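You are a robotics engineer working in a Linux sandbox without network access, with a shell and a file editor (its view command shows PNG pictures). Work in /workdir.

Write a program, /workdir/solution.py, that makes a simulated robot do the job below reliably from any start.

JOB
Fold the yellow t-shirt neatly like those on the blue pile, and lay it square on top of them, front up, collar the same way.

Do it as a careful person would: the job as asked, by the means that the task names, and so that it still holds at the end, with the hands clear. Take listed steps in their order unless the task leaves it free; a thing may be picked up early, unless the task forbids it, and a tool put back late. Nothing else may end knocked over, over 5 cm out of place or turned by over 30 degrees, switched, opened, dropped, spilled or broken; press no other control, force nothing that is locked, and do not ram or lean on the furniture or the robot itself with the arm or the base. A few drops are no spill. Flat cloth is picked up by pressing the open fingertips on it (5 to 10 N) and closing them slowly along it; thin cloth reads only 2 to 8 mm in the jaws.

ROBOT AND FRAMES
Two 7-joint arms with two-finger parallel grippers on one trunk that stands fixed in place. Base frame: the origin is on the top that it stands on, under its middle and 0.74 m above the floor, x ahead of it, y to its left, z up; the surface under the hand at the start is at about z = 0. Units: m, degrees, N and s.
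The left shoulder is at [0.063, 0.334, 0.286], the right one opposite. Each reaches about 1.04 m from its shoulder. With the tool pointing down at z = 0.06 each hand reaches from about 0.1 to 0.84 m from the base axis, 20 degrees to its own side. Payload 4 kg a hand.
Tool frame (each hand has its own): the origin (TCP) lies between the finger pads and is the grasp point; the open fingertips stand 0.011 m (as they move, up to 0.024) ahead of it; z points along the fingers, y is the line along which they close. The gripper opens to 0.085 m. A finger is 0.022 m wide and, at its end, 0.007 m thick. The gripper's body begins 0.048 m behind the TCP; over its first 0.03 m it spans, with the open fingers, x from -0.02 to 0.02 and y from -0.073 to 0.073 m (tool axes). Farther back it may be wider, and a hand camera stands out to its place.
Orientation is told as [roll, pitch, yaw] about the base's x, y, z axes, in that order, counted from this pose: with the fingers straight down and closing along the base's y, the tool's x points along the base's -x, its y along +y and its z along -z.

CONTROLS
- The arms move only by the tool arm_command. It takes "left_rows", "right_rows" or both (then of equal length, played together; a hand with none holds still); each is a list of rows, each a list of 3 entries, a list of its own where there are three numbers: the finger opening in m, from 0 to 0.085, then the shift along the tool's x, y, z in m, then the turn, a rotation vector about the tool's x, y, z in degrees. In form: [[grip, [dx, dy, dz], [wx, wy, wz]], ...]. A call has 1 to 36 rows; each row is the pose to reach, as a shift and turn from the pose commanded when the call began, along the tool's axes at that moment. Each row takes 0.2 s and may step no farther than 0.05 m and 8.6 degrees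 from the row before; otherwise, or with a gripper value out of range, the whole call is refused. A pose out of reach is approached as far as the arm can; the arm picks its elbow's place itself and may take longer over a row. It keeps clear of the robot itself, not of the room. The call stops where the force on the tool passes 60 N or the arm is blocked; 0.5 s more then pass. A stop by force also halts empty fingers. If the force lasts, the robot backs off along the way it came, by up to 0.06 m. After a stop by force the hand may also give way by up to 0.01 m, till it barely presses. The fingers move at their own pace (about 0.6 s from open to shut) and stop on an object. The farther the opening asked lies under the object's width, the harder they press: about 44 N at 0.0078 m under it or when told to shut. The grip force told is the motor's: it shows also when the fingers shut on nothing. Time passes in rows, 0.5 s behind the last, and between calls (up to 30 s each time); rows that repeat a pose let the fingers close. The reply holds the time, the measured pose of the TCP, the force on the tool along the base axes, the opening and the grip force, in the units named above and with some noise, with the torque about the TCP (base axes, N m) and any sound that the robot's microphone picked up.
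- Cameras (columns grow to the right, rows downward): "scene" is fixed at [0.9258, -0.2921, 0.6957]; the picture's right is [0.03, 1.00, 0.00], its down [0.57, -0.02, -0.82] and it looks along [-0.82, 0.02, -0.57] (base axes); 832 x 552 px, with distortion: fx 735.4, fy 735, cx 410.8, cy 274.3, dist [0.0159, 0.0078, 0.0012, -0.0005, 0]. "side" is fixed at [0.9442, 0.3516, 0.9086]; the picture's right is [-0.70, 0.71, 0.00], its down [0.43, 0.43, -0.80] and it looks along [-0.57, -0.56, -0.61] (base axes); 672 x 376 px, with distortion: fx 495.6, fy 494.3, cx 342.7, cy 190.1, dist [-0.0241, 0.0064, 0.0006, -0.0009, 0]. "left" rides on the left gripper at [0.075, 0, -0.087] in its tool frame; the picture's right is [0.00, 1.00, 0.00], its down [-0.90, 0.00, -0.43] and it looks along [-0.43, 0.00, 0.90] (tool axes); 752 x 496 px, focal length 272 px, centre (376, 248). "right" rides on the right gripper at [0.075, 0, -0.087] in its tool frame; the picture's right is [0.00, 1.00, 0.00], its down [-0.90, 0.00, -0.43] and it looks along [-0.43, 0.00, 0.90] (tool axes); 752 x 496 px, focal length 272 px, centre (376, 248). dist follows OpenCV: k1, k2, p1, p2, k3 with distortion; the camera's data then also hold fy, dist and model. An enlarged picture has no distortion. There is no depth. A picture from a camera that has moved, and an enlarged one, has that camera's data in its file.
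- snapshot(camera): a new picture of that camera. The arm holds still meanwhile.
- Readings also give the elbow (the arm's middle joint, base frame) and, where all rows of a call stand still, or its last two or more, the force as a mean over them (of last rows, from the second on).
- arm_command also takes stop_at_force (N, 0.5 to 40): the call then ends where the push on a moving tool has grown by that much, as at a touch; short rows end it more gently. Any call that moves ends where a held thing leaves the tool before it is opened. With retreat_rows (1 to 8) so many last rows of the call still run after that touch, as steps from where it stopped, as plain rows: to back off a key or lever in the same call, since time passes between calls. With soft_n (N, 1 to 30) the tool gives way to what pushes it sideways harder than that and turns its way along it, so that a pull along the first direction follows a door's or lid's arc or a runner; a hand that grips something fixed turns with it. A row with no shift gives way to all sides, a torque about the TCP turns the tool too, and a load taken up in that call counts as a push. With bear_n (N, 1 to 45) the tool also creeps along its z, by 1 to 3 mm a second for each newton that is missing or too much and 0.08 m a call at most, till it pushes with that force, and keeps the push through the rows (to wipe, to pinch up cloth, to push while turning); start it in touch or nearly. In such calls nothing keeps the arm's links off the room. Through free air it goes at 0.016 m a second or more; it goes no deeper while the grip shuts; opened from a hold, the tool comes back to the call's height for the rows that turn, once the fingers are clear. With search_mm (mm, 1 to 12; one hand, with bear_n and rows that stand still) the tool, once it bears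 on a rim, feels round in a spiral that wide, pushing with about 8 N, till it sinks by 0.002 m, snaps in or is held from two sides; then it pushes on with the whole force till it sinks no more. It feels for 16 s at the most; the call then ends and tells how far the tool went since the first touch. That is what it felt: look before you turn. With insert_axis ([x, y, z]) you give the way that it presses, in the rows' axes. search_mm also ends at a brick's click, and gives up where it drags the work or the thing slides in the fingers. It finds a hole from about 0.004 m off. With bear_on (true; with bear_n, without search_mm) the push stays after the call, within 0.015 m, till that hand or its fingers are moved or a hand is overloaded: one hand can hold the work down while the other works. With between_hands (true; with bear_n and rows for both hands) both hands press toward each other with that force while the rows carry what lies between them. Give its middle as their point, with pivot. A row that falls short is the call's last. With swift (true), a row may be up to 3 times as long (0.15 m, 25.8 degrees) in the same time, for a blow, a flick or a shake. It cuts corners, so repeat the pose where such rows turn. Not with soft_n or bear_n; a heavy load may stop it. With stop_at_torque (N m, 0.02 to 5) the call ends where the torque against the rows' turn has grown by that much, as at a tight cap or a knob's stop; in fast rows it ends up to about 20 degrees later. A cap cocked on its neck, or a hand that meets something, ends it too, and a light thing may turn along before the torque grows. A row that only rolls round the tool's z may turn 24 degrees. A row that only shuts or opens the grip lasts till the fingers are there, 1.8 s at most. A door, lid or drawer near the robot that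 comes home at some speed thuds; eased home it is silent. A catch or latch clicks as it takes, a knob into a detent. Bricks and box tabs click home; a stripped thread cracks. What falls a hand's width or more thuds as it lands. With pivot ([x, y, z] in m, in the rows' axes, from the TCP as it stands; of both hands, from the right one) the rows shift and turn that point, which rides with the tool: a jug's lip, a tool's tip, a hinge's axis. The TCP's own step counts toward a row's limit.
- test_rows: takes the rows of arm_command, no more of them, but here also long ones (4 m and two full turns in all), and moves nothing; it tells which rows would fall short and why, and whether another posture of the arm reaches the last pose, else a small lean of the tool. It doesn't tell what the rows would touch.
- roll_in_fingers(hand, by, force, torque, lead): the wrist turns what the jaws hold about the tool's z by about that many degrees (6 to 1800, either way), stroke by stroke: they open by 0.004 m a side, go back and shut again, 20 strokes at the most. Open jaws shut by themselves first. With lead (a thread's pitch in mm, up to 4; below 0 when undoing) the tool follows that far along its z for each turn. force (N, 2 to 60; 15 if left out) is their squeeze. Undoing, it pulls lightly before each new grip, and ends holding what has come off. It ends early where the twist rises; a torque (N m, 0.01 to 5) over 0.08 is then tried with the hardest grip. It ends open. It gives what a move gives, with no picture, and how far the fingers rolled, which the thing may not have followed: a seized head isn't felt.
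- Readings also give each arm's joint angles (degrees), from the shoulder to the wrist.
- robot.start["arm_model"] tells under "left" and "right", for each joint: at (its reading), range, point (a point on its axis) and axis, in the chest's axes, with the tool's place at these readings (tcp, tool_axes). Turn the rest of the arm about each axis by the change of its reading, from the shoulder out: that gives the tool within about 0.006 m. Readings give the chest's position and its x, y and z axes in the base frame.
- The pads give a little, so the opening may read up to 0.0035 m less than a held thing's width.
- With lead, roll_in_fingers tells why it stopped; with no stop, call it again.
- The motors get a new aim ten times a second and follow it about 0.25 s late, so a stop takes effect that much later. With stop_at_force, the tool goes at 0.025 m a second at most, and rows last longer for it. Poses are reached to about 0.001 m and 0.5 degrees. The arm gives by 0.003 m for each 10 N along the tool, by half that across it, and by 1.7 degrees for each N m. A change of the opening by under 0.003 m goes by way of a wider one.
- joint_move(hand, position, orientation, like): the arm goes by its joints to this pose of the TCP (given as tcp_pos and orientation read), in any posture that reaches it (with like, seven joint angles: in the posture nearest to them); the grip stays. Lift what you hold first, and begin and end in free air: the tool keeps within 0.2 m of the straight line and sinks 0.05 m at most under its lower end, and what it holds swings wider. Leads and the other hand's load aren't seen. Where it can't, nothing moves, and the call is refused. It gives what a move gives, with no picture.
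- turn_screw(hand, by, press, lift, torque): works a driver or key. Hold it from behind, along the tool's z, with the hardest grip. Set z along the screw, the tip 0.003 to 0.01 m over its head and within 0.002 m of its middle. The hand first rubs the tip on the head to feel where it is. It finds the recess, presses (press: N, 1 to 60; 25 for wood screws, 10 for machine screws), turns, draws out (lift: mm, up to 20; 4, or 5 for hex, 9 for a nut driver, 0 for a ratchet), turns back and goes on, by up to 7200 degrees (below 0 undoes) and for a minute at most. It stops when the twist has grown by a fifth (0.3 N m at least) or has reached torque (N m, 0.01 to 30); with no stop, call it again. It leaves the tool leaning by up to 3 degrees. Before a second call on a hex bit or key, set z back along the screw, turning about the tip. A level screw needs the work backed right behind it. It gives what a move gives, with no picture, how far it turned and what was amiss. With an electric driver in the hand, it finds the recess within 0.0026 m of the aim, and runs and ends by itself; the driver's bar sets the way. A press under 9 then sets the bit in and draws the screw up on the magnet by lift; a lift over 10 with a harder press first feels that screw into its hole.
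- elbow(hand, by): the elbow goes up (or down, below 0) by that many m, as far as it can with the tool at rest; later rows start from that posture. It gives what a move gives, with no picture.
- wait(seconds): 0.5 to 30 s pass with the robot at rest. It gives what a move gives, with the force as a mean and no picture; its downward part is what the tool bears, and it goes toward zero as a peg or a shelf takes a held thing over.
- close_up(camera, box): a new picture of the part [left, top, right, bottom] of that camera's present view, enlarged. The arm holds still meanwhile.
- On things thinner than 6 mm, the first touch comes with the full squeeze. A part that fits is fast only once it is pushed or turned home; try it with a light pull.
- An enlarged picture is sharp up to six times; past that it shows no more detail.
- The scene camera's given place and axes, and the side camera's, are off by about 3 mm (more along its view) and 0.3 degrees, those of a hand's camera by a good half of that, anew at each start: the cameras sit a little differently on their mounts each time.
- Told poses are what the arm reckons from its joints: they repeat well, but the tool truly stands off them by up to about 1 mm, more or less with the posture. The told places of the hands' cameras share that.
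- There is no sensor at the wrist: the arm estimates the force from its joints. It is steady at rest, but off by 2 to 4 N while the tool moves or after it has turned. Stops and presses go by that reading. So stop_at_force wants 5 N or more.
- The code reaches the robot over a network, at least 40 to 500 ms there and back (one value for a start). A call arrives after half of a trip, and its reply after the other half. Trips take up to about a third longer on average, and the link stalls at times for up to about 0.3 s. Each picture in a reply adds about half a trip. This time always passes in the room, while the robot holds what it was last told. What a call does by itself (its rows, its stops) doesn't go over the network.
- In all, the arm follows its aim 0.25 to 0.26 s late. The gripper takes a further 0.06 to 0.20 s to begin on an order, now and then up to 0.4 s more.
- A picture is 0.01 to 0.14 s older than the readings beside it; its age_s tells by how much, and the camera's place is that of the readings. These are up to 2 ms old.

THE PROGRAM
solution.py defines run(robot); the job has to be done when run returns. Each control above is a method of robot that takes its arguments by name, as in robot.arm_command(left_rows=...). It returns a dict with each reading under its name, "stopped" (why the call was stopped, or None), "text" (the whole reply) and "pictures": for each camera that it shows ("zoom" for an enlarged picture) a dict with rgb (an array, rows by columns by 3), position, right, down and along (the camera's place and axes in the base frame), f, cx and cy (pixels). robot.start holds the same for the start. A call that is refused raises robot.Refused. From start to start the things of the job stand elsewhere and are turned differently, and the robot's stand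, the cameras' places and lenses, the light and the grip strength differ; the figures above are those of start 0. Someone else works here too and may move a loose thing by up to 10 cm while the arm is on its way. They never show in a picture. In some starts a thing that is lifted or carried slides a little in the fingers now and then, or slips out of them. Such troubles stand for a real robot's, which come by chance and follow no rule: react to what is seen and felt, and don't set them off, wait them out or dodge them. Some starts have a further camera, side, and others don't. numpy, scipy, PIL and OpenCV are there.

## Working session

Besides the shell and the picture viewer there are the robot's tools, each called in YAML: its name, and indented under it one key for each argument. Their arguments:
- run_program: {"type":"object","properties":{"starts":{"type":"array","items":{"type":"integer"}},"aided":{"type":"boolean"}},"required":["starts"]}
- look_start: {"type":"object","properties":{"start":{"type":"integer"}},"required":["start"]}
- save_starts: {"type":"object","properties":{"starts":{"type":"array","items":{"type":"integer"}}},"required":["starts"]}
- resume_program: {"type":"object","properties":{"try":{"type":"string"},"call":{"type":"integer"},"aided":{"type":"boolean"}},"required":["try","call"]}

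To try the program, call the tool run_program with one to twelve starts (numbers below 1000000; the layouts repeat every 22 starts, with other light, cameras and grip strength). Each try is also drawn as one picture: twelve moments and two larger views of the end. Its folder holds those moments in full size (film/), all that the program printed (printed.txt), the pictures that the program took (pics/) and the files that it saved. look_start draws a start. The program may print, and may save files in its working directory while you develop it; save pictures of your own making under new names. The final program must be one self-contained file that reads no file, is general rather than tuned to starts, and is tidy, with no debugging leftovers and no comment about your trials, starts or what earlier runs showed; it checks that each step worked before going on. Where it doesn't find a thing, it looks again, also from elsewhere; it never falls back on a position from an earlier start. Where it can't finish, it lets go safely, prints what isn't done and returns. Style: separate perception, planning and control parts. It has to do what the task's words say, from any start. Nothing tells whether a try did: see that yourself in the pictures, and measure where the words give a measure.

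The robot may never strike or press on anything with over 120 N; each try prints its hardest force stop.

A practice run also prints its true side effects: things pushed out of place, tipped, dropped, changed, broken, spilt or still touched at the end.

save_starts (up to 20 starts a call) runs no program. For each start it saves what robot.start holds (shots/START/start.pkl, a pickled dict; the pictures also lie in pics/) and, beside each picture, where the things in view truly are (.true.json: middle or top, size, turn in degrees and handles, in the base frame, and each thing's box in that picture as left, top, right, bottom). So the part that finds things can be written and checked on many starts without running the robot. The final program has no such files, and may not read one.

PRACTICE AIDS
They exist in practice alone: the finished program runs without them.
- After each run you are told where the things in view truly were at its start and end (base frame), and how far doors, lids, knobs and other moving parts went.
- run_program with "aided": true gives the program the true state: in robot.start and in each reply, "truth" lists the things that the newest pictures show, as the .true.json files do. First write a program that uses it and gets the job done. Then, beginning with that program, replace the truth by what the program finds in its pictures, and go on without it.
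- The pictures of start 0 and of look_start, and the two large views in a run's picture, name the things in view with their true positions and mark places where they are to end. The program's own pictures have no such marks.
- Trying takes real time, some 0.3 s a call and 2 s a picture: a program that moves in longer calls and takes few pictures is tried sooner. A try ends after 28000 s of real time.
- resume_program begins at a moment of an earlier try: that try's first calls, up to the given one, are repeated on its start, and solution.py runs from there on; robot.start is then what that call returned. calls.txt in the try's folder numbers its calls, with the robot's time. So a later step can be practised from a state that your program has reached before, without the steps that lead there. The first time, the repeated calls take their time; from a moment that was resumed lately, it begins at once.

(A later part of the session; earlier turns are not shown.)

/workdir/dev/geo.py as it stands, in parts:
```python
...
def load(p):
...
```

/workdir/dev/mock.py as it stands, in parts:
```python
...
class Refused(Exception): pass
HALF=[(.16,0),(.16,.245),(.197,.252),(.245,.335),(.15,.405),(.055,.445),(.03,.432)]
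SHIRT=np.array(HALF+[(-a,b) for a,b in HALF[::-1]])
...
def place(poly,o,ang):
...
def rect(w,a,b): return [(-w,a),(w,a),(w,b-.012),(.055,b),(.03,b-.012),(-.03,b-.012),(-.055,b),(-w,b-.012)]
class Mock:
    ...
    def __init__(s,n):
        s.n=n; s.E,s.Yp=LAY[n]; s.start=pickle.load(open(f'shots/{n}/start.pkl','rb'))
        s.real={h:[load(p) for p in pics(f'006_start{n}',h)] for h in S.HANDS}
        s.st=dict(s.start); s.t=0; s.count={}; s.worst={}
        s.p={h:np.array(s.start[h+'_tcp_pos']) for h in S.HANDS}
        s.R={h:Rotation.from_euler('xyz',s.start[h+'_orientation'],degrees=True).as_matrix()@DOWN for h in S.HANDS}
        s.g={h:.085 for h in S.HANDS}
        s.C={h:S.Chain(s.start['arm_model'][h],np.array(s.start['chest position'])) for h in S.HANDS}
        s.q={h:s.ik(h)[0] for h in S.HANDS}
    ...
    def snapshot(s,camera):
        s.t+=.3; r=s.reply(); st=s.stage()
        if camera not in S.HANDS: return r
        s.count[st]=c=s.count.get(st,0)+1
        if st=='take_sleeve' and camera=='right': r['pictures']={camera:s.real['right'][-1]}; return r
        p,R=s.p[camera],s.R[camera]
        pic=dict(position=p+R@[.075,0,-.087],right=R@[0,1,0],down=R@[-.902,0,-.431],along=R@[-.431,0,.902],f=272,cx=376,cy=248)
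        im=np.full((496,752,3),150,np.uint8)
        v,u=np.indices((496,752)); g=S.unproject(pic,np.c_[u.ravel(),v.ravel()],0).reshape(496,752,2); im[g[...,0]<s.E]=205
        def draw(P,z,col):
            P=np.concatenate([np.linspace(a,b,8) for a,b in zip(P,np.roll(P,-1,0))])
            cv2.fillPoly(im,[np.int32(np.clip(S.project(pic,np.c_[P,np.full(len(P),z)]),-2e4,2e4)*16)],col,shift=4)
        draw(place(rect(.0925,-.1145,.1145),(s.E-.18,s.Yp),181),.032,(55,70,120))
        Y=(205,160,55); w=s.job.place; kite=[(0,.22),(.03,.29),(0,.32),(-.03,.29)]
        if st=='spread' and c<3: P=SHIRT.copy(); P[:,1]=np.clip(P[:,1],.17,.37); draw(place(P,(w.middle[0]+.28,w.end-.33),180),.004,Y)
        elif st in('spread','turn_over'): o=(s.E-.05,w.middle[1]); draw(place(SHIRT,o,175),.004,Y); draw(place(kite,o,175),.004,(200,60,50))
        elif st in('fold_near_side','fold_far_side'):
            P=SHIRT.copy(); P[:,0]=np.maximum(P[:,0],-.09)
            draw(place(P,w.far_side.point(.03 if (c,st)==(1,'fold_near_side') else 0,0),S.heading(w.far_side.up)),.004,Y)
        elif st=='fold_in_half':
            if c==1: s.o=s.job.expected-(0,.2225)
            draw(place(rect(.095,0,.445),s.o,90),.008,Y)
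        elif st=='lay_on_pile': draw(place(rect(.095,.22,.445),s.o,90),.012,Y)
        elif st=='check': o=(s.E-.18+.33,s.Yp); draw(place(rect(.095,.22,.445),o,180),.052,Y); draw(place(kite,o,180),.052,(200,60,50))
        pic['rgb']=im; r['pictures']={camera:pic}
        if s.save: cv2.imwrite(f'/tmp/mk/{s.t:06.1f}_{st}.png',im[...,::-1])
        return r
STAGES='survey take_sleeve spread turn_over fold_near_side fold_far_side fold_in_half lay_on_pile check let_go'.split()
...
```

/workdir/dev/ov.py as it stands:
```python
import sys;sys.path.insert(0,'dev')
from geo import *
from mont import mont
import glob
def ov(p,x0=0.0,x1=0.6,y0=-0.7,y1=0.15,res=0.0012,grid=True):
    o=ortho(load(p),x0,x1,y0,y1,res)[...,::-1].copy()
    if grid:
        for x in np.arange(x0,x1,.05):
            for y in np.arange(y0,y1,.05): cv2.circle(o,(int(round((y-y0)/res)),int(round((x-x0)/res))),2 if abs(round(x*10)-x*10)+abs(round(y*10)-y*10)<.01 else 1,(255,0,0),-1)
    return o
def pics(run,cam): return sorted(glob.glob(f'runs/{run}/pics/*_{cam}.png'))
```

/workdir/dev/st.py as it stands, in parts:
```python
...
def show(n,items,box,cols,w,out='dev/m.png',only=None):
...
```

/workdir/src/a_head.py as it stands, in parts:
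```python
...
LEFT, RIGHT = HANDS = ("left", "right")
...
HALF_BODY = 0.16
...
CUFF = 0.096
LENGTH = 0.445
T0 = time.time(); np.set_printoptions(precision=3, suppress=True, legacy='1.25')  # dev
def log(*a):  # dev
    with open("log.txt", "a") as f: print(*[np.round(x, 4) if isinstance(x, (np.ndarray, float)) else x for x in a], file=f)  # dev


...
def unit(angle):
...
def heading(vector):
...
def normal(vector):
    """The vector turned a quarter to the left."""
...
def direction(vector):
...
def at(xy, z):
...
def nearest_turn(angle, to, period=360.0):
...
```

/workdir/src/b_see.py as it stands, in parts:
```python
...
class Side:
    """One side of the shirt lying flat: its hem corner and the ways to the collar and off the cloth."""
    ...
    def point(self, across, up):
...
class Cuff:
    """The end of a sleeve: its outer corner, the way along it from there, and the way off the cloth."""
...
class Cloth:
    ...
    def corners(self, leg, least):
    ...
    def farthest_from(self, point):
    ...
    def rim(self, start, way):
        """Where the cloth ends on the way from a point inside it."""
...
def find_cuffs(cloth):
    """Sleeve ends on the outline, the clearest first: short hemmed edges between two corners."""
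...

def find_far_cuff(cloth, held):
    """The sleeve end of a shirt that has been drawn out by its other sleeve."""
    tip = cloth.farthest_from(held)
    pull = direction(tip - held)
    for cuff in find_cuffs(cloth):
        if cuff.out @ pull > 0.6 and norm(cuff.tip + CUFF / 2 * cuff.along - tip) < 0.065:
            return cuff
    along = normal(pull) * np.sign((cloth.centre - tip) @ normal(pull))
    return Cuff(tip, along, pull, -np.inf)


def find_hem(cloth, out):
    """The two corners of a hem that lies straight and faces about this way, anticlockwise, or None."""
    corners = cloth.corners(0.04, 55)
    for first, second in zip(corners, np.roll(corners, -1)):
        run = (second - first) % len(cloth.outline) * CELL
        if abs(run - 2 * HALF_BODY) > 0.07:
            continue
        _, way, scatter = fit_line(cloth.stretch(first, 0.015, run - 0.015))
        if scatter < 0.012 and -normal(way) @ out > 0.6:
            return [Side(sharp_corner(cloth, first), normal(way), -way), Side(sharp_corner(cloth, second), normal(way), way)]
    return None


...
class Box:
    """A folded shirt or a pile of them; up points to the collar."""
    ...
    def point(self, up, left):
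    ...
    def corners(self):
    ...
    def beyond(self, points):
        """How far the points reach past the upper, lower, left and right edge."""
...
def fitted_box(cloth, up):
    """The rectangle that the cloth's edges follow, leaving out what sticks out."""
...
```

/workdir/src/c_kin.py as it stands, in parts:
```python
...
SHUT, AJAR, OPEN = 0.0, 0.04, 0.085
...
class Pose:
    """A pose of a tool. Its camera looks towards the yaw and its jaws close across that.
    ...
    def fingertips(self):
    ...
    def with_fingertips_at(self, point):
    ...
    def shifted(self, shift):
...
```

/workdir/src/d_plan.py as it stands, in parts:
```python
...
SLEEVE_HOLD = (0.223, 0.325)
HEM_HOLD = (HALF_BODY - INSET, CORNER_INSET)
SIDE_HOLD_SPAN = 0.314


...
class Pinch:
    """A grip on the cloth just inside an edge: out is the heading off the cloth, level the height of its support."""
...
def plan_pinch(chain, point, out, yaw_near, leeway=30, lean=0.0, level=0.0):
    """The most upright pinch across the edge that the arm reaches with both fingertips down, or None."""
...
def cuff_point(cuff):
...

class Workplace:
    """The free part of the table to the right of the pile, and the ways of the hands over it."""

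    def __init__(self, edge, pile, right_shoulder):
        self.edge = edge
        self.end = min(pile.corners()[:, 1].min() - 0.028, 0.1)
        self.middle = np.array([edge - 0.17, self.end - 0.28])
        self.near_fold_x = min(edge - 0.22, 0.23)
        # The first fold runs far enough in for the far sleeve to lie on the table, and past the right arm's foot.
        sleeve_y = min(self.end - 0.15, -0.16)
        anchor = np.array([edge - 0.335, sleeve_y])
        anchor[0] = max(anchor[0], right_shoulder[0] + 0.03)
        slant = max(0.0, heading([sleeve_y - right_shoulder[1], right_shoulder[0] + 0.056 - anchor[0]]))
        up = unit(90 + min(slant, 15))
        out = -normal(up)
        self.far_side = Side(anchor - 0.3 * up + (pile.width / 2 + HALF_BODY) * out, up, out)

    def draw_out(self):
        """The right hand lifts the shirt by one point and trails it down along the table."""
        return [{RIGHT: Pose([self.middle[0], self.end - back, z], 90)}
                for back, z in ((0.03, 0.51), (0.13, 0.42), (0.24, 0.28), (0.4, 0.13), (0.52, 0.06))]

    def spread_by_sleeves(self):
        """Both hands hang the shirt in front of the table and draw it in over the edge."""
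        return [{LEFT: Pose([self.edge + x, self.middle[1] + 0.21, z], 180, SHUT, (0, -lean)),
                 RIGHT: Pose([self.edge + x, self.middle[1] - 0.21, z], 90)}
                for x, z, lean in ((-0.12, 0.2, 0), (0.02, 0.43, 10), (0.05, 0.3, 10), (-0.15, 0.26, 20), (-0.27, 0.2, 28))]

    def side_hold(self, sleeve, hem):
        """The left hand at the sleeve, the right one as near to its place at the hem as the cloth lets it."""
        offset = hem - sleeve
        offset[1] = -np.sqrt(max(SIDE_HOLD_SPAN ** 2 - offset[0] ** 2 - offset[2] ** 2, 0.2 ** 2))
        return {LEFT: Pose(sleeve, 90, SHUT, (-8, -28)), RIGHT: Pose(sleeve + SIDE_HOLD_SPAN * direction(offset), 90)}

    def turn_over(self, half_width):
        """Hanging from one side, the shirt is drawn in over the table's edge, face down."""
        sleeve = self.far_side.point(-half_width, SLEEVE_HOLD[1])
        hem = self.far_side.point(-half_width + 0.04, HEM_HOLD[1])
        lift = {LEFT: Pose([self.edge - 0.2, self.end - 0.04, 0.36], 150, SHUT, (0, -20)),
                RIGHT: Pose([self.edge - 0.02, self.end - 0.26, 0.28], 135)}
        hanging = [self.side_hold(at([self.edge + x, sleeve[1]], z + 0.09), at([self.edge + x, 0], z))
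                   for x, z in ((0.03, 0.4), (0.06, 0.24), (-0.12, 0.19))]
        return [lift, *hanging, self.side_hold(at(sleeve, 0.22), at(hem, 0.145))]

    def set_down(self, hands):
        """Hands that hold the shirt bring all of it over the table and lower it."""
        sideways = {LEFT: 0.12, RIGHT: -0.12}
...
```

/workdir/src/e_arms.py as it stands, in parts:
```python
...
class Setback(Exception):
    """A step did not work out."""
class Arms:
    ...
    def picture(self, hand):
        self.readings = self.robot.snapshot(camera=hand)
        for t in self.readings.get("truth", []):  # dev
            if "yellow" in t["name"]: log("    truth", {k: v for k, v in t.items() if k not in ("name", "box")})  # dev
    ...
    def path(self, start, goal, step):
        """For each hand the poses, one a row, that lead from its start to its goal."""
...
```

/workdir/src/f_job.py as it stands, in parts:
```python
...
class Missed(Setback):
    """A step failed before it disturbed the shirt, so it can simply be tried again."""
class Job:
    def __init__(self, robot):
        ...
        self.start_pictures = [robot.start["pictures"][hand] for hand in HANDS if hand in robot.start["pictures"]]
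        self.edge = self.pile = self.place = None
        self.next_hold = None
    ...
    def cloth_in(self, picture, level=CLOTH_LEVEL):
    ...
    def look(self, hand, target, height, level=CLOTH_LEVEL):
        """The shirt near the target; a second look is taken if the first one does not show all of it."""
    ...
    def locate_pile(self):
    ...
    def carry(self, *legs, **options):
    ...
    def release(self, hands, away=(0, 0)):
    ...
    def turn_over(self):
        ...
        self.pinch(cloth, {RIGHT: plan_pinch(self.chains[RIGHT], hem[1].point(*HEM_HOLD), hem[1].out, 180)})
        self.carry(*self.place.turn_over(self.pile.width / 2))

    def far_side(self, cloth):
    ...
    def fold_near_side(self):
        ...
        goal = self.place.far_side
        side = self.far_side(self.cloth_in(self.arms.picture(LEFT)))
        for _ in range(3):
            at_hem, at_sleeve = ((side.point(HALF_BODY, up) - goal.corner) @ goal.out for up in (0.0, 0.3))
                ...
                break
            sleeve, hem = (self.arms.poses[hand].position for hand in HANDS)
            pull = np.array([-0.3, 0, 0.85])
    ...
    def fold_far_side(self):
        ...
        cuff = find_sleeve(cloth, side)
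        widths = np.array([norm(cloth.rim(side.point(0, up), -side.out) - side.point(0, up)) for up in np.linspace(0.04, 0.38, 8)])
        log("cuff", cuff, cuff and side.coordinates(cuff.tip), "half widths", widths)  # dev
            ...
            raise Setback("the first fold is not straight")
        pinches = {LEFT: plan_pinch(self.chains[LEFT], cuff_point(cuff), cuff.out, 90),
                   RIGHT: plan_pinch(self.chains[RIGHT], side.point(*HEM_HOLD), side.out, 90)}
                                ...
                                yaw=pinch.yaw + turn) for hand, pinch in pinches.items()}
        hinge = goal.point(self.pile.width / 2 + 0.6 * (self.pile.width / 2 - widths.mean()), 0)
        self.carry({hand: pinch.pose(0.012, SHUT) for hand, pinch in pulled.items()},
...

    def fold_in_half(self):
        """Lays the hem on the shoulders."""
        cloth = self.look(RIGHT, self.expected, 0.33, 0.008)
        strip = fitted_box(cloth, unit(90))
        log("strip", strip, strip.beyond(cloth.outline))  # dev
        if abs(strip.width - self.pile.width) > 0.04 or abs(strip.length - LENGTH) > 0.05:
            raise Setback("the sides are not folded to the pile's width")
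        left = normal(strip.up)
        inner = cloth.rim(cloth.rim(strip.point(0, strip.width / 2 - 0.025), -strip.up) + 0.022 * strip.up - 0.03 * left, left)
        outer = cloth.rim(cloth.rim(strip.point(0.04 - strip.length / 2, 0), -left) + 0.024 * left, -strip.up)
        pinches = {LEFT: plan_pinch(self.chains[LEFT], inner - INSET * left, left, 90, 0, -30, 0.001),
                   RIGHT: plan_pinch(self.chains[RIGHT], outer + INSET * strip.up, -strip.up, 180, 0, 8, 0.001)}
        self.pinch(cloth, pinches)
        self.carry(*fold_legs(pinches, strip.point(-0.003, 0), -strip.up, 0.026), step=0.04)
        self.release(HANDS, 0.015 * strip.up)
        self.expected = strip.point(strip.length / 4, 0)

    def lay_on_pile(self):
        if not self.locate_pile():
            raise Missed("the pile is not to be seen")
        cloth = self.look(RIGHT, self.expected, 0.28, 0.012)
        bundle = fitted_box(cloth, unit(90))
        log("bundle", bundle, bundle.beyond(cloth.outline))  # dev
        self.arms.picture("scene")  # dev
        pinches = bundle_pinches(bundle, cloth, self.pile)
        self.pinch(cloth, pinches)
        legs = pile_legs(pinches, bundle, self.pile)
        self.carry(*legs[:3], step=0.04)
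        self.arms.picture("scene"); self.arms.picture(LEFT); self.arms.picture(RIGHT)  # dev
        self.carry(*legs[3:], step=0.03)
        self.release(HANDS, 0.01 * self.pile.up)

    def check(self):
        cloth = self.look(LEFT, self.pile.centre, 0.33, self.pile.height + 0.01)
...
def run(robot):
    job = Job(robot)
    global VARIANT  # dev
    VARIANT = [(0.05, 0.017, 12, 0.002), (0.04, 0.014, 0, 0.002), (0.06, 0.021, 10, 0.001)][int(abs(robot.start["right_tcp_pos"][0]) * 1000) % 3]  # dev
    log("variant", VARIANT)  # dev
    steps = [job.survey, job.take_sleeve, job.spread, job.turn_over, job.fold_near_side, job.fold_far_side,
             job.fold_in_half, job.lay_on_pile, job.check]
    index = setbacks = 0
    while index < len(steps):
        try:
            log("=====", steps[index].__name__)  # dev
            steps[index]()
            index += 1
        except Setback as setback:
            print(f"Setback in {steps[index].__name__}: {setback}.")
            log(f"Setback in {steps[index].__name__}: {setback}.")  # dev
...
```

View /workdir/dev/m.png

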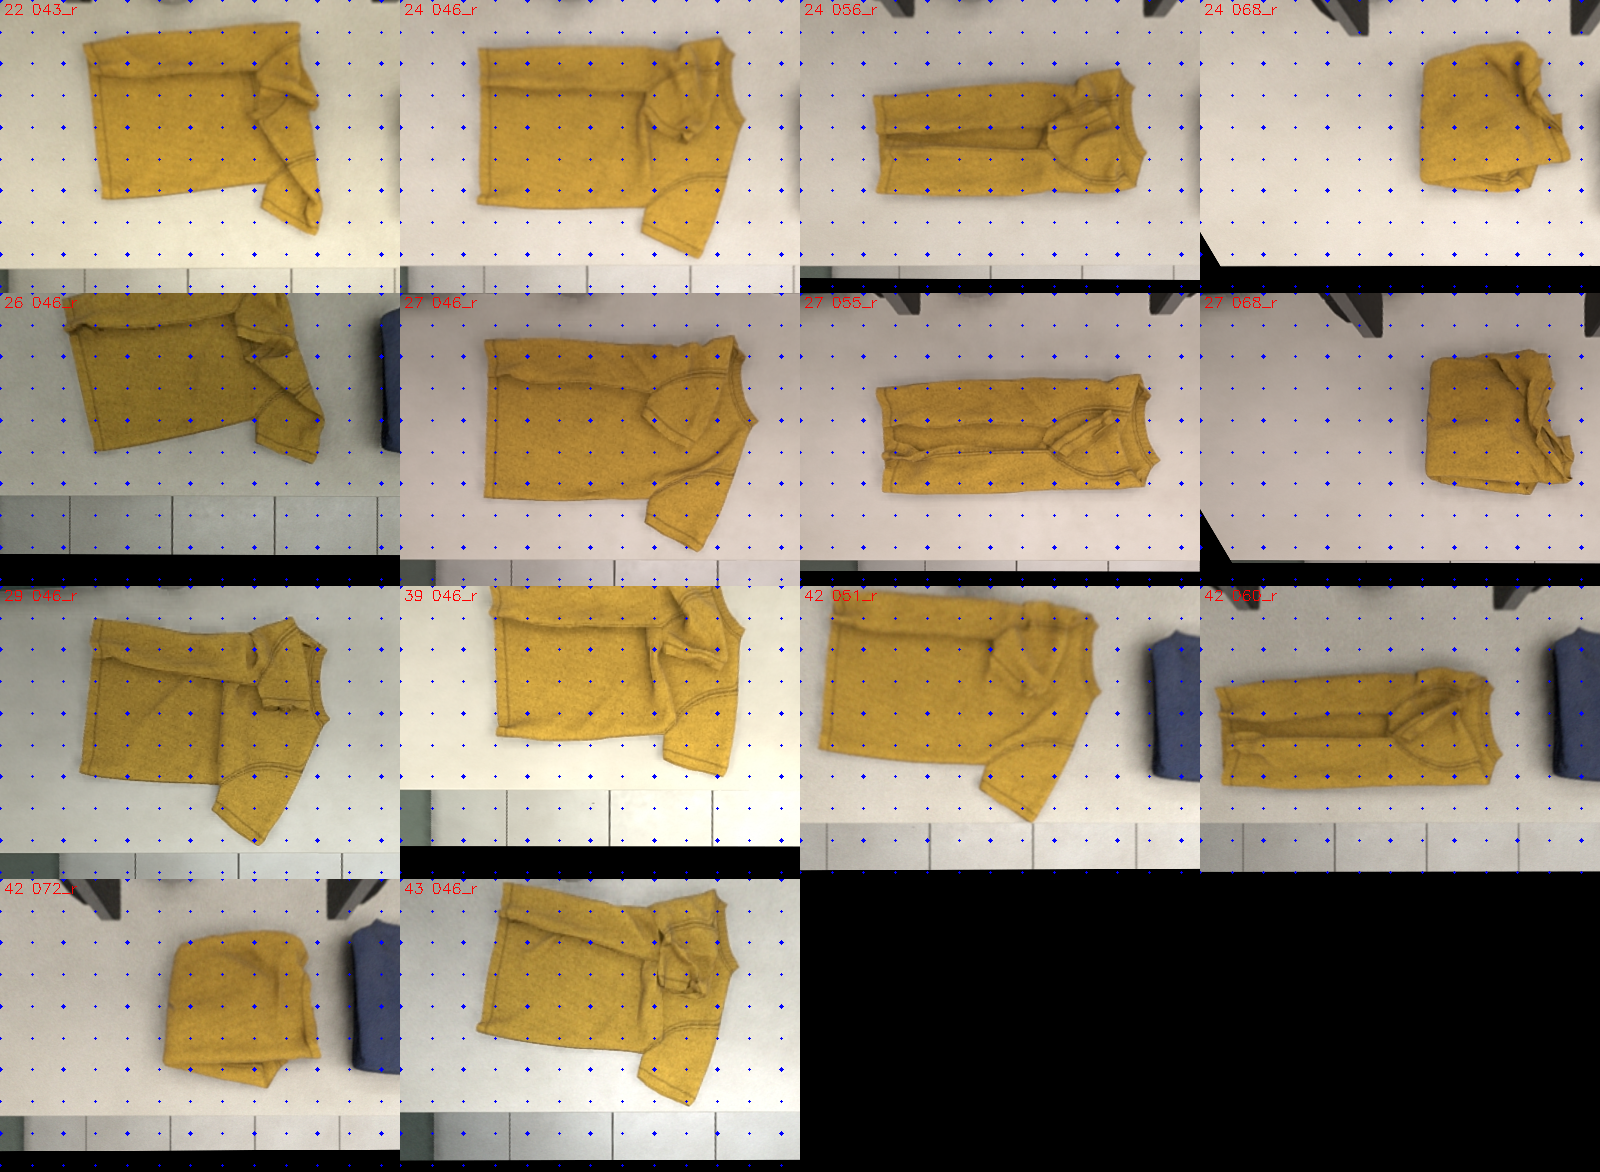

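```bash
cd /workdir; sed -n '/^def run/,$p' runs/005_start3/solution.py | cut -c1-200 | head -70; grep -h "pinch {'right'" runs/008_*/log.txt | head -30 | cut -c1-150 | awk 'NR%1==0' | head -14
```

```text
def run(robot):
    a = Arms(robot); L, R = HANDS
    t = robot.start["truth"][0]
    c = np.array(t["centre"][:2]); k = np.array(t["own_corners"][3][:2])
    idx = int(np.argmin([abs(c[1] - y) for y in (-0.252, -0.289, -0.099, -0.065, -0.395, -0.247, -0.266, -0.371)]))
    a.jump(R, a.to(R, [0.43, c[1] - 0.05, 0.3], 180, lean=(10, 0)))
    a.jump(L, a.to(L, [0.43, c[1] + 0.38, 0.3], 180, lean=(10, 0)))
    a.snap(R, L)
    E, Yp = a.pile[0] + 0.18, a.pile[1]
    y0 = min(Yp - 0.12, 0.1)
    t = a.shirt
    c = np.array(t["centre"][:2]); k = np.array(t["own_corners"][3][:2])
    n = heading(k - c) + 24
    g = k + 0.010 * unit(n + 90) + 0.003 * unit(n)
    print("idx", idx, "n", n, "g", g, E, Yp)
    a.pinch({R: (g, n + 180)}, rows=1 + idx % 2, via=0.13)
    X = E - 0.17
    a.move({R: a.to(R, at(g, 0.2))}, {R: a.to(R, [X, y0 - 0.03, 0.51], 90)}, {R: a.to(R, [X, y0 - 0.2, 0.29], 90)}, {R: a.to(R, [X, y0 - 0.38, 0.13], 90)}, {R: a.to(R, [X, y0 - 0.5, 0.06], 90), L: a.t
    a.snap(L)
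    oc = np.array(a.shirt["own_corners"])[:, :2]
    d = heading(oc[2] - oc[3])
    a.pinch({L: (oc[2], d + (90 if idx % 4 < 2 else 160))}, rows=1 + idx % 2)
    yl = a.pose[L].yaw - d + 90
    yc = y0 - 0.28
    def both(x, z, w=0.21): return {L: a.to(L, [x, yc + w, z], yl), R: a.to(R, [x, yc - w, z])}
    a.move(both(X + 0.05, 0.2, 0.205), both(E + 0.02, 0.43), hold=1, tag="hang2")
    a.snap("scene", L)
    a.move(both(E + 0.05, 0.3), both(E - 0.15, 0.26), both(E - 0.27, 0.18), tag="lay2")
    a.snap("side", L)
    if idx < 4:
        o = replace(a.pose[R], grip=0.04)
        a.move({R: o}, {R: a.to(R, [E - 0.02, yc - 0.05, 0.25], 130, grip=0.04)}, tag="look2")
        a.snap(R)
        oc = np.array(a.shirt["own_corners"])[:, :2]
        a.move({L: a.to(L, a.pose[L].pos + [0.03, 0.08, 0.0])}, tag="aside")
        a.pinch({R: (oc[1], 180)})
        def both(x, z): return {L: a.to(L, [x, y0 - 0.12, z + 0.06], yl - 90), R: a.to(R, [x, y0 - 0.12 - 0.31, z], 90)}
        a.move({L: a.to(L, [E - 0.2, y0 - 0.02, 0.36], yl - 30), R: a.to(R, [E - 0.02, y0 - 0.24, 0.3], 135)}, both(E + 0.03, 0.42), hold=1, tag="hang3")
        a.snap("scene", "side")
        a.move(both(E + 0.06, 0.25), both(E - 0.12, 0.2), both(0.2, 0.12), tag="lay3")
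        a.snap(R, L, "scene", "side")
    else:
        a.move(both(0.2, 0.07), tag="lower")
        a.release(HANDS)
        a.move({L: a.to(L, [E, yc + 0.15, 0.25], 180), R: a.to(R, [E, yc - 0.15, 0.25], 180)}, tag="look2")
        a.snap(R, L)
        oc = np.array(a.shirt["own_corners"])[:, :2]
        a.pinch({L: (oc[1], 180), R: (oc[0], 180)})
        w = max(norm(oc[1] - oc[0]) / 2, 0.145)
        a.move(both(E - 0.1, 0.25, w), both(E + 0.03, 0.48, w), hold=1, tag="hang3")
        a.snap("scene", "side")
        a.move(both(E + 0.06, 0.33, w), both(E - 0.12, 0.33, w), both(E - 0.25, 0.27, w), tag="lay3")
        a.snap(R, L, "scene", "side")
pinch {'right': Pinch(point=array([ 0.338, -0.332]), out=-43.454078014804224, yaw=226.54592198519578, lean=array([-0., -0.]), level=0.0, opening=0.04)
pinch {'right': Pinch(point=array([ 0.454, -0.134]), out=73.90662890407584, yaw=163.90662890407583, lean=array([0., 0.]), level=0.0, opening=0.04)}
pinch {'right': Pinch(point=array([ 0.314, -0.389]), out=-67.24804800945338, yaw=202.75195199054662, lean=array([-0., -0.]), level=0.0, opening=0.04)}
pinch {'right': Pinch(point=array([ 0.411, -0.382]), out=-61.614412723088265, yaw=208.38558727691174, lean=array([-0., -0.]), level=0.0, opening=0.04)
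pinch {'right': Pinch(point=array([ 0.459, -0.169]), out=72.07736737850735, yaw=162.07736737850735, lean=array([0., 0.]), level=0.0, opening=0.04)}
pinch {'right': Pinch(point=array([ 0.353, -0.176]), out=-37.15308118198769, yaw=52.84691881801231, lean=array([0., 0.]), level=0.0, opening=0.04)}
pinch {'right': Pinch(point=array([ 0.337, -0.018]), out=74.90274271986425, yaw=164.90274271986425, lean=array([0., 0.]), level=0.0, opening=0.04)}
pinch {'right': Pinch(point=array([ 0.3 , -0.34]), out=-49.54993279801618, yaw=220.4500672019838, lean=array([-2.663, -2.271]), level=0.0, opening=0.0
pinch {'right': Pinch(point=array([ 0.352, -0.189]), out=75.82917713499637, yaw=165.82917713499637, lean=array([-0.,  0.]), level=0.0, opening=0.04)}
pinch {'right': Pinch(point=array([ 0.329, -0.282]), out=-80.27795619942701, yaw=189.72204380057298, lean=array([-0., -0.]), level=0.0, opening=0.04)}
pinch {'right': Pinch(point=array([ 0.463, -0.068]), out=70.12393360634093, yaw=160.12393360634093, lean=array([0., 0.]), level=0.0, opening=0.04)}
pinch {'right': Pinch(point=array([ 0.305, -0.406]), out=-79.30882245246335, yaw=190.69117754753665, lean=array([-0., -0.]), level=0.0, opening=0.04)}
pinch {'right': Pinch(point=array([ 0.43 , -0.261]), out=62.54187121116852, yaw=152.5418712111685, lean=array([-0.,  0.]), level=0.0, opening=0.04)}
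pinch {'right': Pinch(point=array([ 0.369, -0.15 ]), out=-47.63647803035316, yaw=222.36352196964685, lean=array([-0., -0.]), level=0.0, opening=0.04)}
```

```bash
cd /workdir; python3 -c "
import sys; sys.path.insert(0,'dev')
from st import *
show(8,[('spread','left',0),('turn_over','right',0)],(0.1,0.56,-0.5,0.13),6,300)
"
```

```text
(no output)
```

View /workdir/dev/m.png

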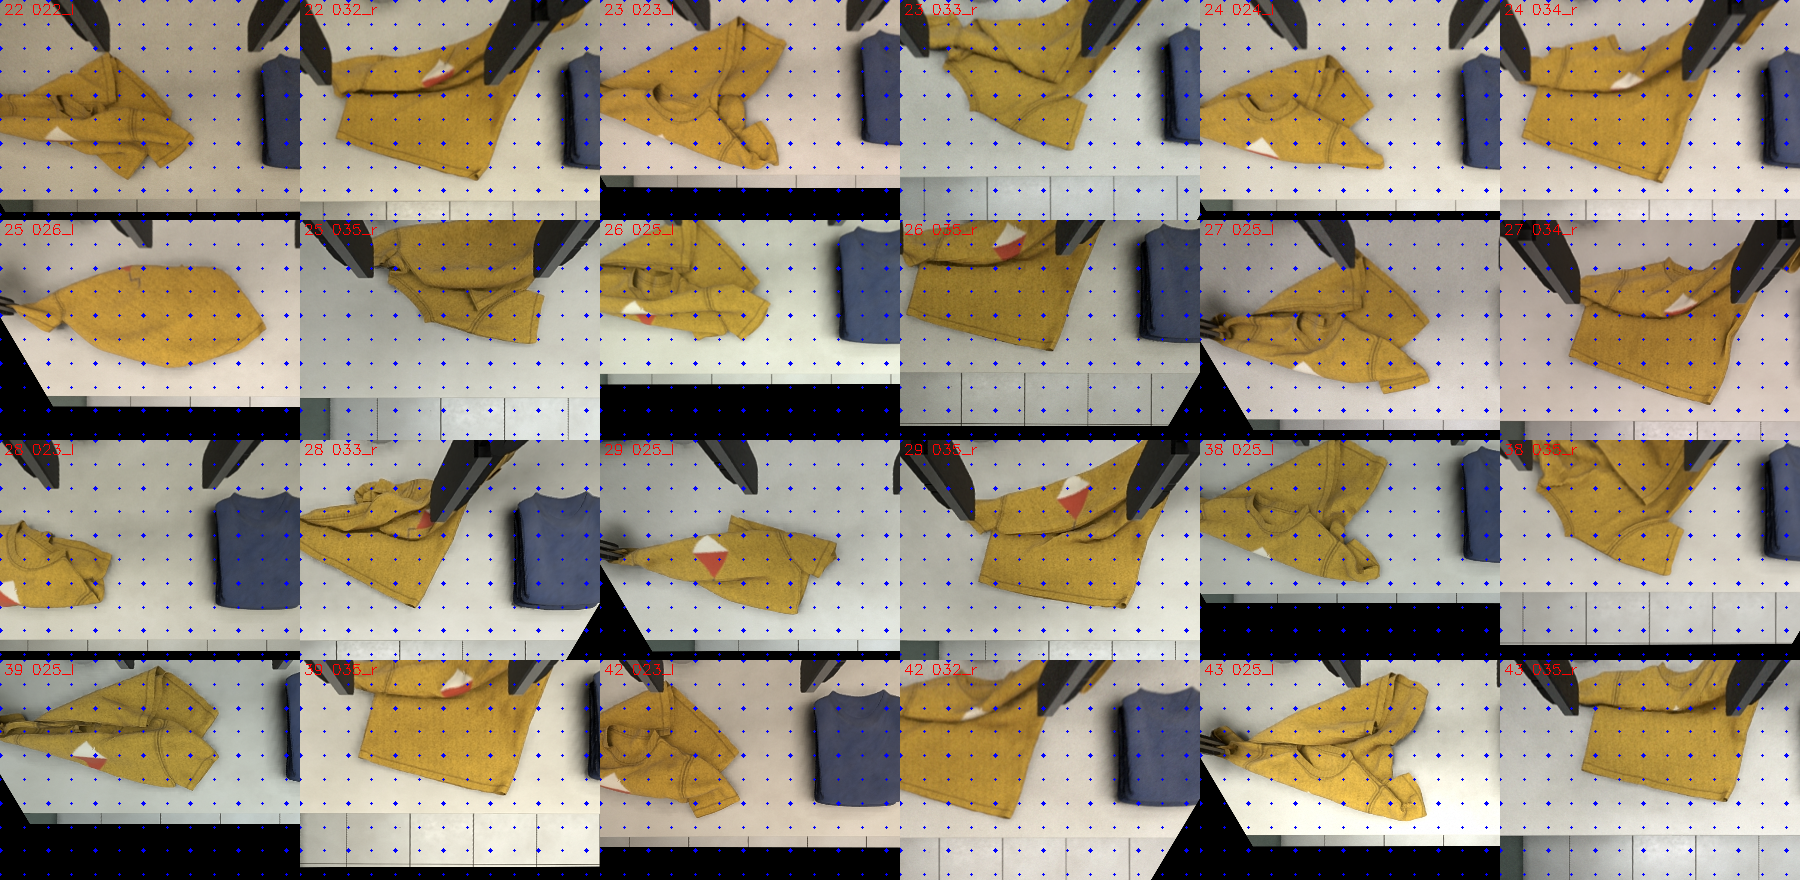

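```bash
cd /workdir; grep -v truth runs/008_start28/log.txt | tail -22 | cut -c1-330; for s in 22 24 26 27 29 39 42 43; do echo $s $(grep -h "^drag" runs/008_start$s/log.txt); done
```

```text
    l [ 0.249 -0.17   0.201] yaw 180 [  0. -28.] F [-6.4, -5.5, -5.7] gap 0.0032 40.7 q [ 47  24 -20 107  -9  26 -56] err 0.0014
    r [ 0.443 -0.38   0.28 ] yaw 180 [0. 0.] F [-0.7, 0.3, 3.6] gap 0.0847 0.0 q [-13  13  -7  97   1  70   6] err 0.0006
hem [Side(corner=array([ 0.303, -0.529]), up=array([-0.887,  0.461]), out=array([-0.461, -0.887])), Side(corner=array([ 0.454, -0.258]), up=array([-0.887,  0.461]), out=array([0.461, 0.887]))]
pinch {'right': Pinch(point=array([ 0.43 , -0.261]), out=62.54187121116852, yaw=152.5418712111685, lean=array([-0.,  0.]), level=0.0, opening=0.04)}
[turn_over/pinch rows 5] t=60.0 wall=969
    l [ 0.249 -0.17   0.201] yaw 180 [  0. -28.] F [-5.7, -5.2, -5.7] gap 0.0032 40.7 q [ 47  24 -20 107  -9  26 -56] err 0.0014
    r [ 0.43  -0.261  0.124] yaw 153 [-0.  0.] F [0.9, 0.8, 2.1] gap 0.0399 0.0 q [  7  24  -4 115   3  41 -41] err 0.0008
    changed 0.01 seen 0.96
[turn_over/pinch rows 6] t=62.4 wall=1017
    l [ 0.249 -0.17   0.201] yaw 180 [  0. -28.] F [-6.5, -5.6, -5.4] gap 0.0032 40.9 q [ 47  24 -20 107  -9  26 -56] err 0.0014
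    r [ 0.43  -0.263  0.026] yaw 153 [-0.  0.] F [-0.7, -1.3, 9.4] gap 0.0028 41.2 q [  8  37  -2 120   4  24 -41] err 0.0028
[turn_over/carry rows 27] t=69.3 wall=1163
    l [ 0.183 -0.224  0.22 ] yaw 90 [ -8. -28.] F [-4.8, -3.7, -2.3] gap 0.0032 40.8 q [ 44  30 -35  98   1  32  17] err 0.0005
    r [ 0.224 -0.528  0.145] yaw 90 [0. 0.] F [0.3, -0.8, 3.6] gap 0.0024 41.3 q [-33   8  20 134  -5  38 -33] err 0.0014
===== fold_near_side
side Side(corner=array([ 0.444, -0.51 ]), up=array([-0.228,  0.974]), out=array([0.974, 0.228])) want Side(corner=array([ 0.438, -0.55 ]), up=array([0., 1.]), out=array([ 1., -0.]))
drag 0.0062 -0.0622
[fold_near_side/carry rows 11] t=71.2 wall=1191
    l [ 0.131 -0.246  0.141] yaw 73 [ -5. -10.] F [-5.5, -2.5, -2.8] gap 0.0032 40.5 q [ 68  40 -19  85   7  46  -8] err 0.1607
    r [ 0.192 -0.549  0.074] yaw 103 [0. 0.] F [-0.4, 0.0, 3.0] gap 0.0024 40.6 q [-48  21  13 140 -13  21  -4] err 0.0629
    NOTE ['left hand out of reach, approached as far as the arm can: row 4 (row 4: the arm would meet the other arm; short by 0.012 m and 3.0 degrees)']
Setback in fold_near_side: a move ended early (out of reach).
22 drag -0.0238 -0.0551
24 drag -0.0092 -0.0092
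26 drag -0.0402 -0.0476
27 drag -0.0147 0.0046
29 drag -0.0323 -0.0247
39 drag -0.0432 -0.0059
42 drag -0.0068 0.0118 drag -0.0118 0.0133 drag -0.0226 0.0119
43 drag -0.0282 0.0002
```

```bash
cd /workdir; cp -r src dev/src_008; python3 - <<'EOF'
import re
def sub(f,a,b):
    s=open(f).read(); assert s.count(a)==1,(f,a,s.count(a)); open(f,'w').write(s.replace(a,b))
def cut(f,a,b,new):
    s=open(f).read(); i=s.index(a); j=s.index(b,i) if b else len(s); open(f,'w').write(s[:i]+new+s[j:])
open('dev/ed.py','w').write('''def sub(f,a,b):
    s=open(f).read(); assert s.count(a)==1,(f,a,s.count(a)); open(f,'w').write(s.replace(a,b))
def cut(f,a,b,new):
    s=open(f).read(); i=s.index(a); j=s.index(b,i) if b else len(s); open(f,'w').write(s[:i]+new+s[j:])
A,B,C,D,E,F=['/workdir/src/'+n for n in 'a_head.py b_see.py c_kin.py d_plan.py e_arms.py f_job.py'.split()]
''')
A,B,C,D,E,F=['/workdir/src/'+n for n in 'a_head.py b_see.py c_kin.py d_plan.py e_arms.py f_job.py'.split()]
sub(A,'LENGTH = 0.445','LENGTH = 0.41')
cut(B,'def find_far_cuff','def find_hem','''def find_far_cuff(cloth, held):
    """The sleeve end of a shirt that has been drawn out by its other sleeve."""
    tip = cloth.farthest_from(held)
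    pull = direction(tip - held)
    for cuff in find_cuffs(cloth):
        if cuff.out @ pull > 0.5 and norm(cuff.tip + CUFF / 2 * cuff.along - held) > norm(tip - held) - 0.06:
            return cuff
    along = normal(pull) * np.sign((cloth.centre - tip) @ normal(pull))
    return Cuff(tip, along, pull, -np.inf)


''')
cut(D,'class Workplace:',None,'''class Workplace:
    """The free part of the table to the right of the pile, and the ways of the hands over it."""

    def __init__(self, edge, pile, right_shoulder):
        self.edge = edge
        self.end = min(pile.corners()[:, 1].min() - 0.028, 0.1)
        self.middle = np.array([edge - 0.17, self.end - 0.28])
        self.near_fold_x = min(edge - 0.22, 0.23)
        self.half_fold_y = min(self.end - 0.02, 0.0)
        # The first fold runs far enough in for the far sleeve to lie on the table, but clear of the right arm's foot.
        hinge = max(edge - 0.335, right_shoulder[0] + 0.05)
        collar = min(self.end - 0.025, -0.03)
        self.far_side = Side(np.array([hinge + pile.width / 2 + HALF_BODY, collar - LENGTH - 0.015]), unit(90), unit(0))

    def draw_out(self):
        """The right hand lifts the shirt by one point and trails it down along the table."""
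        return [{RIGHT: Pose([self.middle[0], self.end - back, z], 180)}
                for back, z in ((0.03, 0.51), (0.2, 0.29), (0.38, 0.13), (0.5, 0.06))]

    def spread_by_sleeves(self):
        """Both hands hang the shirt in front of the table and draw it in over the edge."""
        return [{LEFT: Pose([self.edge + x, self.middle[1] + 0.21, z], 180, SHUT, (0, -lean)),
                 RIGHT: Pose([self.edge + x, self.middle[1] - 0.21, z], 180)}
                for x, z, lean in ((-0.12, 0.2, 0), (0.02, 0.43, 10), (0.05, 0.3, 10), (-0.15, 0.26, 20), (-0.27, 0.2, 28))]

    def turn_over(self):
        """Hanging from one side, at first with its collar low, the shirt is drawn in over the table's edge."""
        def leg(x, z, hem_rise):
            sleeve = np.array([x, goal[1] + 0.14 * (x - goal[0]), z])
            offset = np.array([0.065, -np.sqrt(SIDE_HOLD_SPAN ** 2 - 0.065 ** 2 - hem_rise ** 2), hem_rise])
            return {LEFT: Pose(sleeve, 98, SHUT, (-6, -28)), RIGHT: Pose(sleeve + offset, 98)}

        goal = self.far_side.point(HALF_BODY - 0.258, SLEEVE_HOLD[1])
        lift = {LEFT: Pose([self.edge - 0.2, self.end - 0.04, 0.36], 150, SHUT, (0, -20)),
                RIGHT: Pose([self.edge - 0.02, self.end - 0.26, 0.3], 135)}
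        return [lift, leg(self.edge + 0.02, 0.44, 0.03), leg(self.edge + 0.05, 0.24, 0.1), leg(self.edge + 0.04, 0.24, -0.04),
                leg(self.edge - 0.12, 0.22, -0.04), leg(goal[0], 0.186, -0.04)]

    def set_down(self, hands):
        """Hands that hold the shirt bring all of it over the table and lower it."""
        sideways = {LEFT: 0.12, RIGHT: -0.12}
        return [{hand: Pose([self.edge - 0.22, self.middle[1] + sideways[hand] + y, z], 135) for hand in hands}
                for y, z in ((0.1, 0.42), (-0.05, 0.12))]


class EndHold:
    """Both hands side by side at the upper end of a folded shirt, each pinching all its layers near a corner."""

    def __init__(self, box, cloth, inset, opening):
        self.box = box
        self.offsets = {LEFT: max(box.width / 2 - 0.025, 0.066), RIGHT: -max(box.width / 2 - 0.025, 0.066)}
        self.pinches = {hand: Pinch(cloth.rim(box.point(0, left), box.up) - inset * box.up, heading(box.up),
                                    nearest_turn(heading(box.up) + 90, 180), self.lean(hand, box.up, 10), 0.0015, opening)
                        for hand, left in self.offsets.items()}
        self.middle = np.mean([pinch.point for pinch in self.pinches.values()], axis=0)

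    def lean(self, hand, up, backwards):
        """The hands lean apart to make room for each other."""
        return -9 * np.sign(self.offsets[hand]) * normal(up) - backwards * up

    def leg(self, middle, z, turn=0.0, backwards=10.0):
        """The hands with the point between their fingertips here, turned about it since they took hold."""
        up = unit(heading(self.box.up) + turn)
        poses = {}
        for hand, pinch in self.pinches.items():
            tips = at(middle + self.offsets[hand] * normal(up) + (pinch.point - self.middle) @ self.box.up * up, z)
            lean = self.lean(hand, up, backwards)
            if hand == LEFT:
                lean = lean + (0, np.interp(tips[1], (-0.3, -0.05), (-38, 0)) * min(z / 0.02, 1))
            poses[hand] = Pose(tips, pinch.yaw + turn, SHUT, lean).with_fingertips_at(tips)
        return poses


def half_fold_legs(hold, length, fold_y):
    """The shoulders are lifted, the hem is drawn after them, and they are laid back over it to give this length."""
    strip = hold.box
    flap = length - 0.048
    hem_part = (hold.middle - strip.point(-strip.length / 2, 0)) @ strip.up - 0.02 - FOLD_LOOP - flap
    fold = strip.point(hem_part - strip.length / 2, 0)
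    fold = fold + max(fold_y - fold[1], 0) * strip.up
    arc = ((0, 0.18), (-0.4, 0.168), (-0.7, 0.13), (-0.92, 0.075), (-1, 0.03))
    if VARIANT[0]: arc = ((0, 0.165), (-0.35, 0.14), (-0.7, 0.09), (-0.92, 0.05), (-1, 0.03))  # dev
    return [hold.leg(hold.middle + 0.01 * strip.up, 0.07), hold.leg(fold + (flap - 0.085) * strip.up, 0.18),
            *(hold.leg(fold + share * flap * strip.up, z, 0, 0) for share, z in arc)]


def pile_legs(hold, collar_end, pile):
    """The bundle is lifted by its fold, turned, and drawn onto the pile over the pile's collar end."""
    turn = nearest_turn(heading(-pile.up) - heading(hold.box.up), 0)
    length = (hold.middle - collar_end) @ hold.box.up
    hanging = length - 0.015
    behind = pile.point(pile.length / 2 + 0.03, 0)
    goal = pile.point((length + 0.018) / 2 - hanging, 0)
    return [hold.leg(hold.middle, 0.1),
            *(hold.leg(hold.middle + share * (behind - hold.middle), pile.height + hanging + 0.025, spin * turn)
              for share, spin in ((0.05, 0.25), (0.3, 0.6), (0.6, 0.9), (1, 1))),
            hold.leg(behind, pile.height + hanging - 0.035, turn), hold.leg(goal, pile.height + 0.012, turn)]
''')
sub(D,'SIDE_HOLD_SPAN = 0.314','SIDE_HOLD_SPAN = 0.314\nFOLD_LOOP = 0.033')
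sub(E,'''        for t in self.readings.get("truth", []):  # dev''','''        log("PIC", STAGE[0], hand)  # dev
        for t in self.readings.get("truth", []):  # dev''')
sub(A,'def log(*a):  # dev','STAGE = [""]  # dev\ndef log(*a):  # dev')
sub(F,'self.carry(*self.place.turn_over(self.pile.width / 2))','self.carry(*self.place.turn_over())')
sub(F,'self.edge = self.pile = self.place = None','self.edge = self.pile = self.place = self.expected = None')
cut(F,'            sleeve, hem = (self.arms.poses[hand].position','            side = self.far_side(self.cloth_in(self.arms.picture(LEFT)))\n        held','''            pull = min(at_sleeve, 0.06) * np.array([-0.5, 0, 0.9])
            self.carry({hand: self.arms.poses[hand].shifted(pull) for hand in HANDS})
''')
sub(F,'np.linspace(0.04, 0.38, 8)','np.linspace(0.04, 0.34, 7)')
sub(F,'''        pinches = {LEFT: plan_pinch(self.chains[LEFT], cuff_point(cuff), cuff.out, 90),''','''        overhang = cuff_point(cuff)[0] - (self.edge - 0.008)
        on_table = cuff_point(cuff) + np.clip(overhang / max(-cuff.along[0], 0.1), 0, CUFF / 2) * cuff.along
        pinches = {LEFT: plan_pinch(self.chains[LEFT], on_table, cuff.out, 90),''')
sub(F,'hinge = goal.point(self.pile.width / 2 + 0.6','hinge = goal.point(self.pile.width / 2 + 0.014 + 0.6')
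cut(F,'    def fold_in_half','    def check','''    def fold_in_half(self):
        """Lays the chest over the hem, which brings the front up."""
        cloth = self.look(RIGHT, self.expected, 0.33, 0.008)
        strip = fitted_box(cloth, unit(90))
        log("strip", strip, strip.beyond(cloth.outline))  # dev
        if abs(strip.width - self.pile.width) > 0.04 or abs(strip.length - LENGTH) > 0.05:
            raise Setback("the sides are not folded to the pile's width")
        hold = EndHold(strip, cloth, 0.018, 0.05)
        self.pinch(cloth, hold.pinches)
        legs = half_fold_legs(hold, self.pile.length, self.place.half_fold_y)
        self.carry(*legs[:4], step=0.04)
        self.arms.picture("scene")  # dev
        self.carry(*legs[4:], step=0.04)
        self.expected = np.mean([self.arms.poses[hand].fingertips[:2] for hand in HANDS], axis=0) + 0.07 * strip.up
        self.release(HANDS)

    def lay_on_pile(self):
        if not self.locate_pile():
            raise Missed("the pile is not to be seen")
        cloth = self.look(RIGHT, self.expected, 0.28, 0.012)
        bundle = fitted_box(cloth, unit(90))
        log("bundle", bundle, bundle.beyond(cloth.outline))  # dev
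        self.arms.picture("scene")  # dev
        hold = EndHold(bundle, cloth, 0.012, 0.055)
        hold = EndHold(bundle, cloth, *VARIANT[1])  # dev
        self.pinch(cloth, hold.pinches)
        legs = pile_legs(hold, bundle.point(-bundle.length / 2 - bundle.beyond(cloth.outline)[1], 0), self.pile)
        self.carry(*legs[:2], step=0.04)
        self.arms.picture("scene")  # dev
        self.carry(*legs[2:], step=0.03)
        self.release(HANDS)

''')
cut(F,'    global VARIANT','    index = setbacks = 0','''    global VARIANT  # dev
    k = int(robot.start["pictures"]["scene"]["f"] * 10) if "scene" in robot.start["pictures"] else 0  # dev
    VARIANT = (k % 2, [(0.012, 0.055), (0.008, 0.04)][k // 2 % 2])  # dev
    log("variant", VARIANT)  # dev
    steps = [job.survey, job.take_sleeve, job.spread, job.turn_over, job.fold_near_side, job.fold_far_side,
             job.fold_in_half, job.lay_on_pile, job.check]
''')
sub(F,'''            log("=====", steps[index].__name__)  # dev''','''            log("=====", steps[index].__name__); STAGE[0] = steps[index].__name__  # dev
            if job.pile: log("STATE", repr(dict(index=index, clock=job.arms.readings["clock"], edge=float(job.edge), pile=[np.array(v).tolist() for v in vars(job.pile).values()], expected=np.array(job.expected).tolist(), poses={h: [np.array(v).tolist() for v in vars(p).values()] for h, p in job.arms.poses.items()})))  # dev''')
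sub(F,'''    job = Job(robot)
''','''    if RESUME: robot.start.update(RESUME["start"]); robot.start.setdefault("pictures", {})  # dev
    job = Job(robot)
''')
sub(F,'''    index = setbacks = 0
''','''    index = setbacks = 0
    if RESUME:  # dev
        index, job.edge, job.expected = RESUME["index"], RESUME["edge"], np.array(RESUME["expected"])  # dev
        job.pile = Box(*(np.array(v) if isinstance(v, list) else v for v in RESUME["pile"]))  # dev
        job.place = Workplace(job.edge, job.pile, job.chains[RIGHT].shoulder)  # dev
        job.arms.poses = {h: Pose(*p) for h, p in RESUME["poses"].items()}  # dev
        VARIANT = RESUME.get("variant") or VARIANT  # dev
''')
sub(A,'STAGE = [""]  # dev','STAGE = [""]  # dev\nRESUME = None  # dev')
EOF
cat > build.py <<'EOF'
import sys,glob,re,pickle
s=''.join(open(f).read() for f in sorted(glob.glob('/workdir/src/*.py')))
if 'final' in sys.argv: s=''.join(l for l in s.splitlines(True) if not l.rstrip().endswith('# dev'))
if 'resume' in sys.argv:
    run,step=sys.argv[2:4]; step,_,k=step.partition(':')
    L=open(f'/workdir/runs/{run}/log.txt').read()
    st=eval(re.findall(rf'===== {step}\nSTATE (.*)',L)[int(k or -1)])
    n=int(re.findall(r'start(\d+)',run)[0])
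    p=pickle.load(open(f'/workdir/shots/{n if n<40 else n%22}/start.pkl','rb'))
    st['start']={k:p[k] for k in('arm_model','chest position')}
    if len(sys.argv)>4: st['variant']=eval(sys.argv[4])
    s=s.replace('RESUME = None',f'RESUME = {st!r}')
    print([l.strip()[:50] for l in open(f'/workdir/runs/{run}/calls.txt') if abs(float(l.split()[1])-st['clock'])<3.5],st['clock'])
open('/workdir/solution.py','w').write(s); compile(s,'s','exec'); print(len(s.splitlines()),'lines')
EOF
python3 - <<'EOF'
import sys; sys.path.insert(0,'/workdir/dev')
from ed import *
M='/workdir/dev/mock.py'
sub(M,"(.15,.405),(.055,.445),(.03,.432)]","(.15,.39),(.055,.425),(.03,.412)]")
cut(M,"        elif st=='fold_in_half':","        pic['rgb']=im","""        elif st=='fold_in_half':
            if c==1: s.o=s.job.expected-(0,.205)
            draw(place(rect(.095,0,.422),s.o,90),.008,Y)
        elif st=='lay_on_pile':
            if c==1: s.o=s.job.expected+(0,.305)
            draw(place(rect(.095,.195,.422),s.o,-90),.012,Y); draw(place(kite,s.o,-90),.012,(200,60,50))
        elif st=='check': o=(s.E-.18+.308,s.Yp); draw(place(rect(.095,.195,.422),o,180),.052,Y); draw(place(kite,o,180),.052,(200,60,50))
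""")
EOF
python3 build.py; time python3 dev/mock.py 0 3 4 6 7 17 20
```

```text
1161 lines
0 t=117 {('fold_in_half', 'arms'): 0.022, ('lay_on_pile', 'arms'): 0.023}
3 t=124 {('fold_in_half', 'arms'): 0.022, ('lay_on_pile', 'arms'): 0.022}
4 t=120 {('fold_in_half', 'arms'): 0.027, ('lay_on_pile', 'arms'): 0.018}
6 t=117 {('fold_in_half', 'arms'): 0.029, ('lay_on_pile', 'arms'): 0.024}
7 t=121 {('fold_in_half', 'arms'): 0.022, ('lay_on_pile', 'arms'): 0.023}
17 t=120 {('fold_in_half', 'arms'): 0.022, ('lay_on_pile', 'arms'): 0.012}
20 t=117 {('fold_in_half', 'arms'): 0.029, ('lay_on_pile', 'arms'): 0.024}
real	0m25.185s
user	0m34.579s
sys	0m2.340s
```

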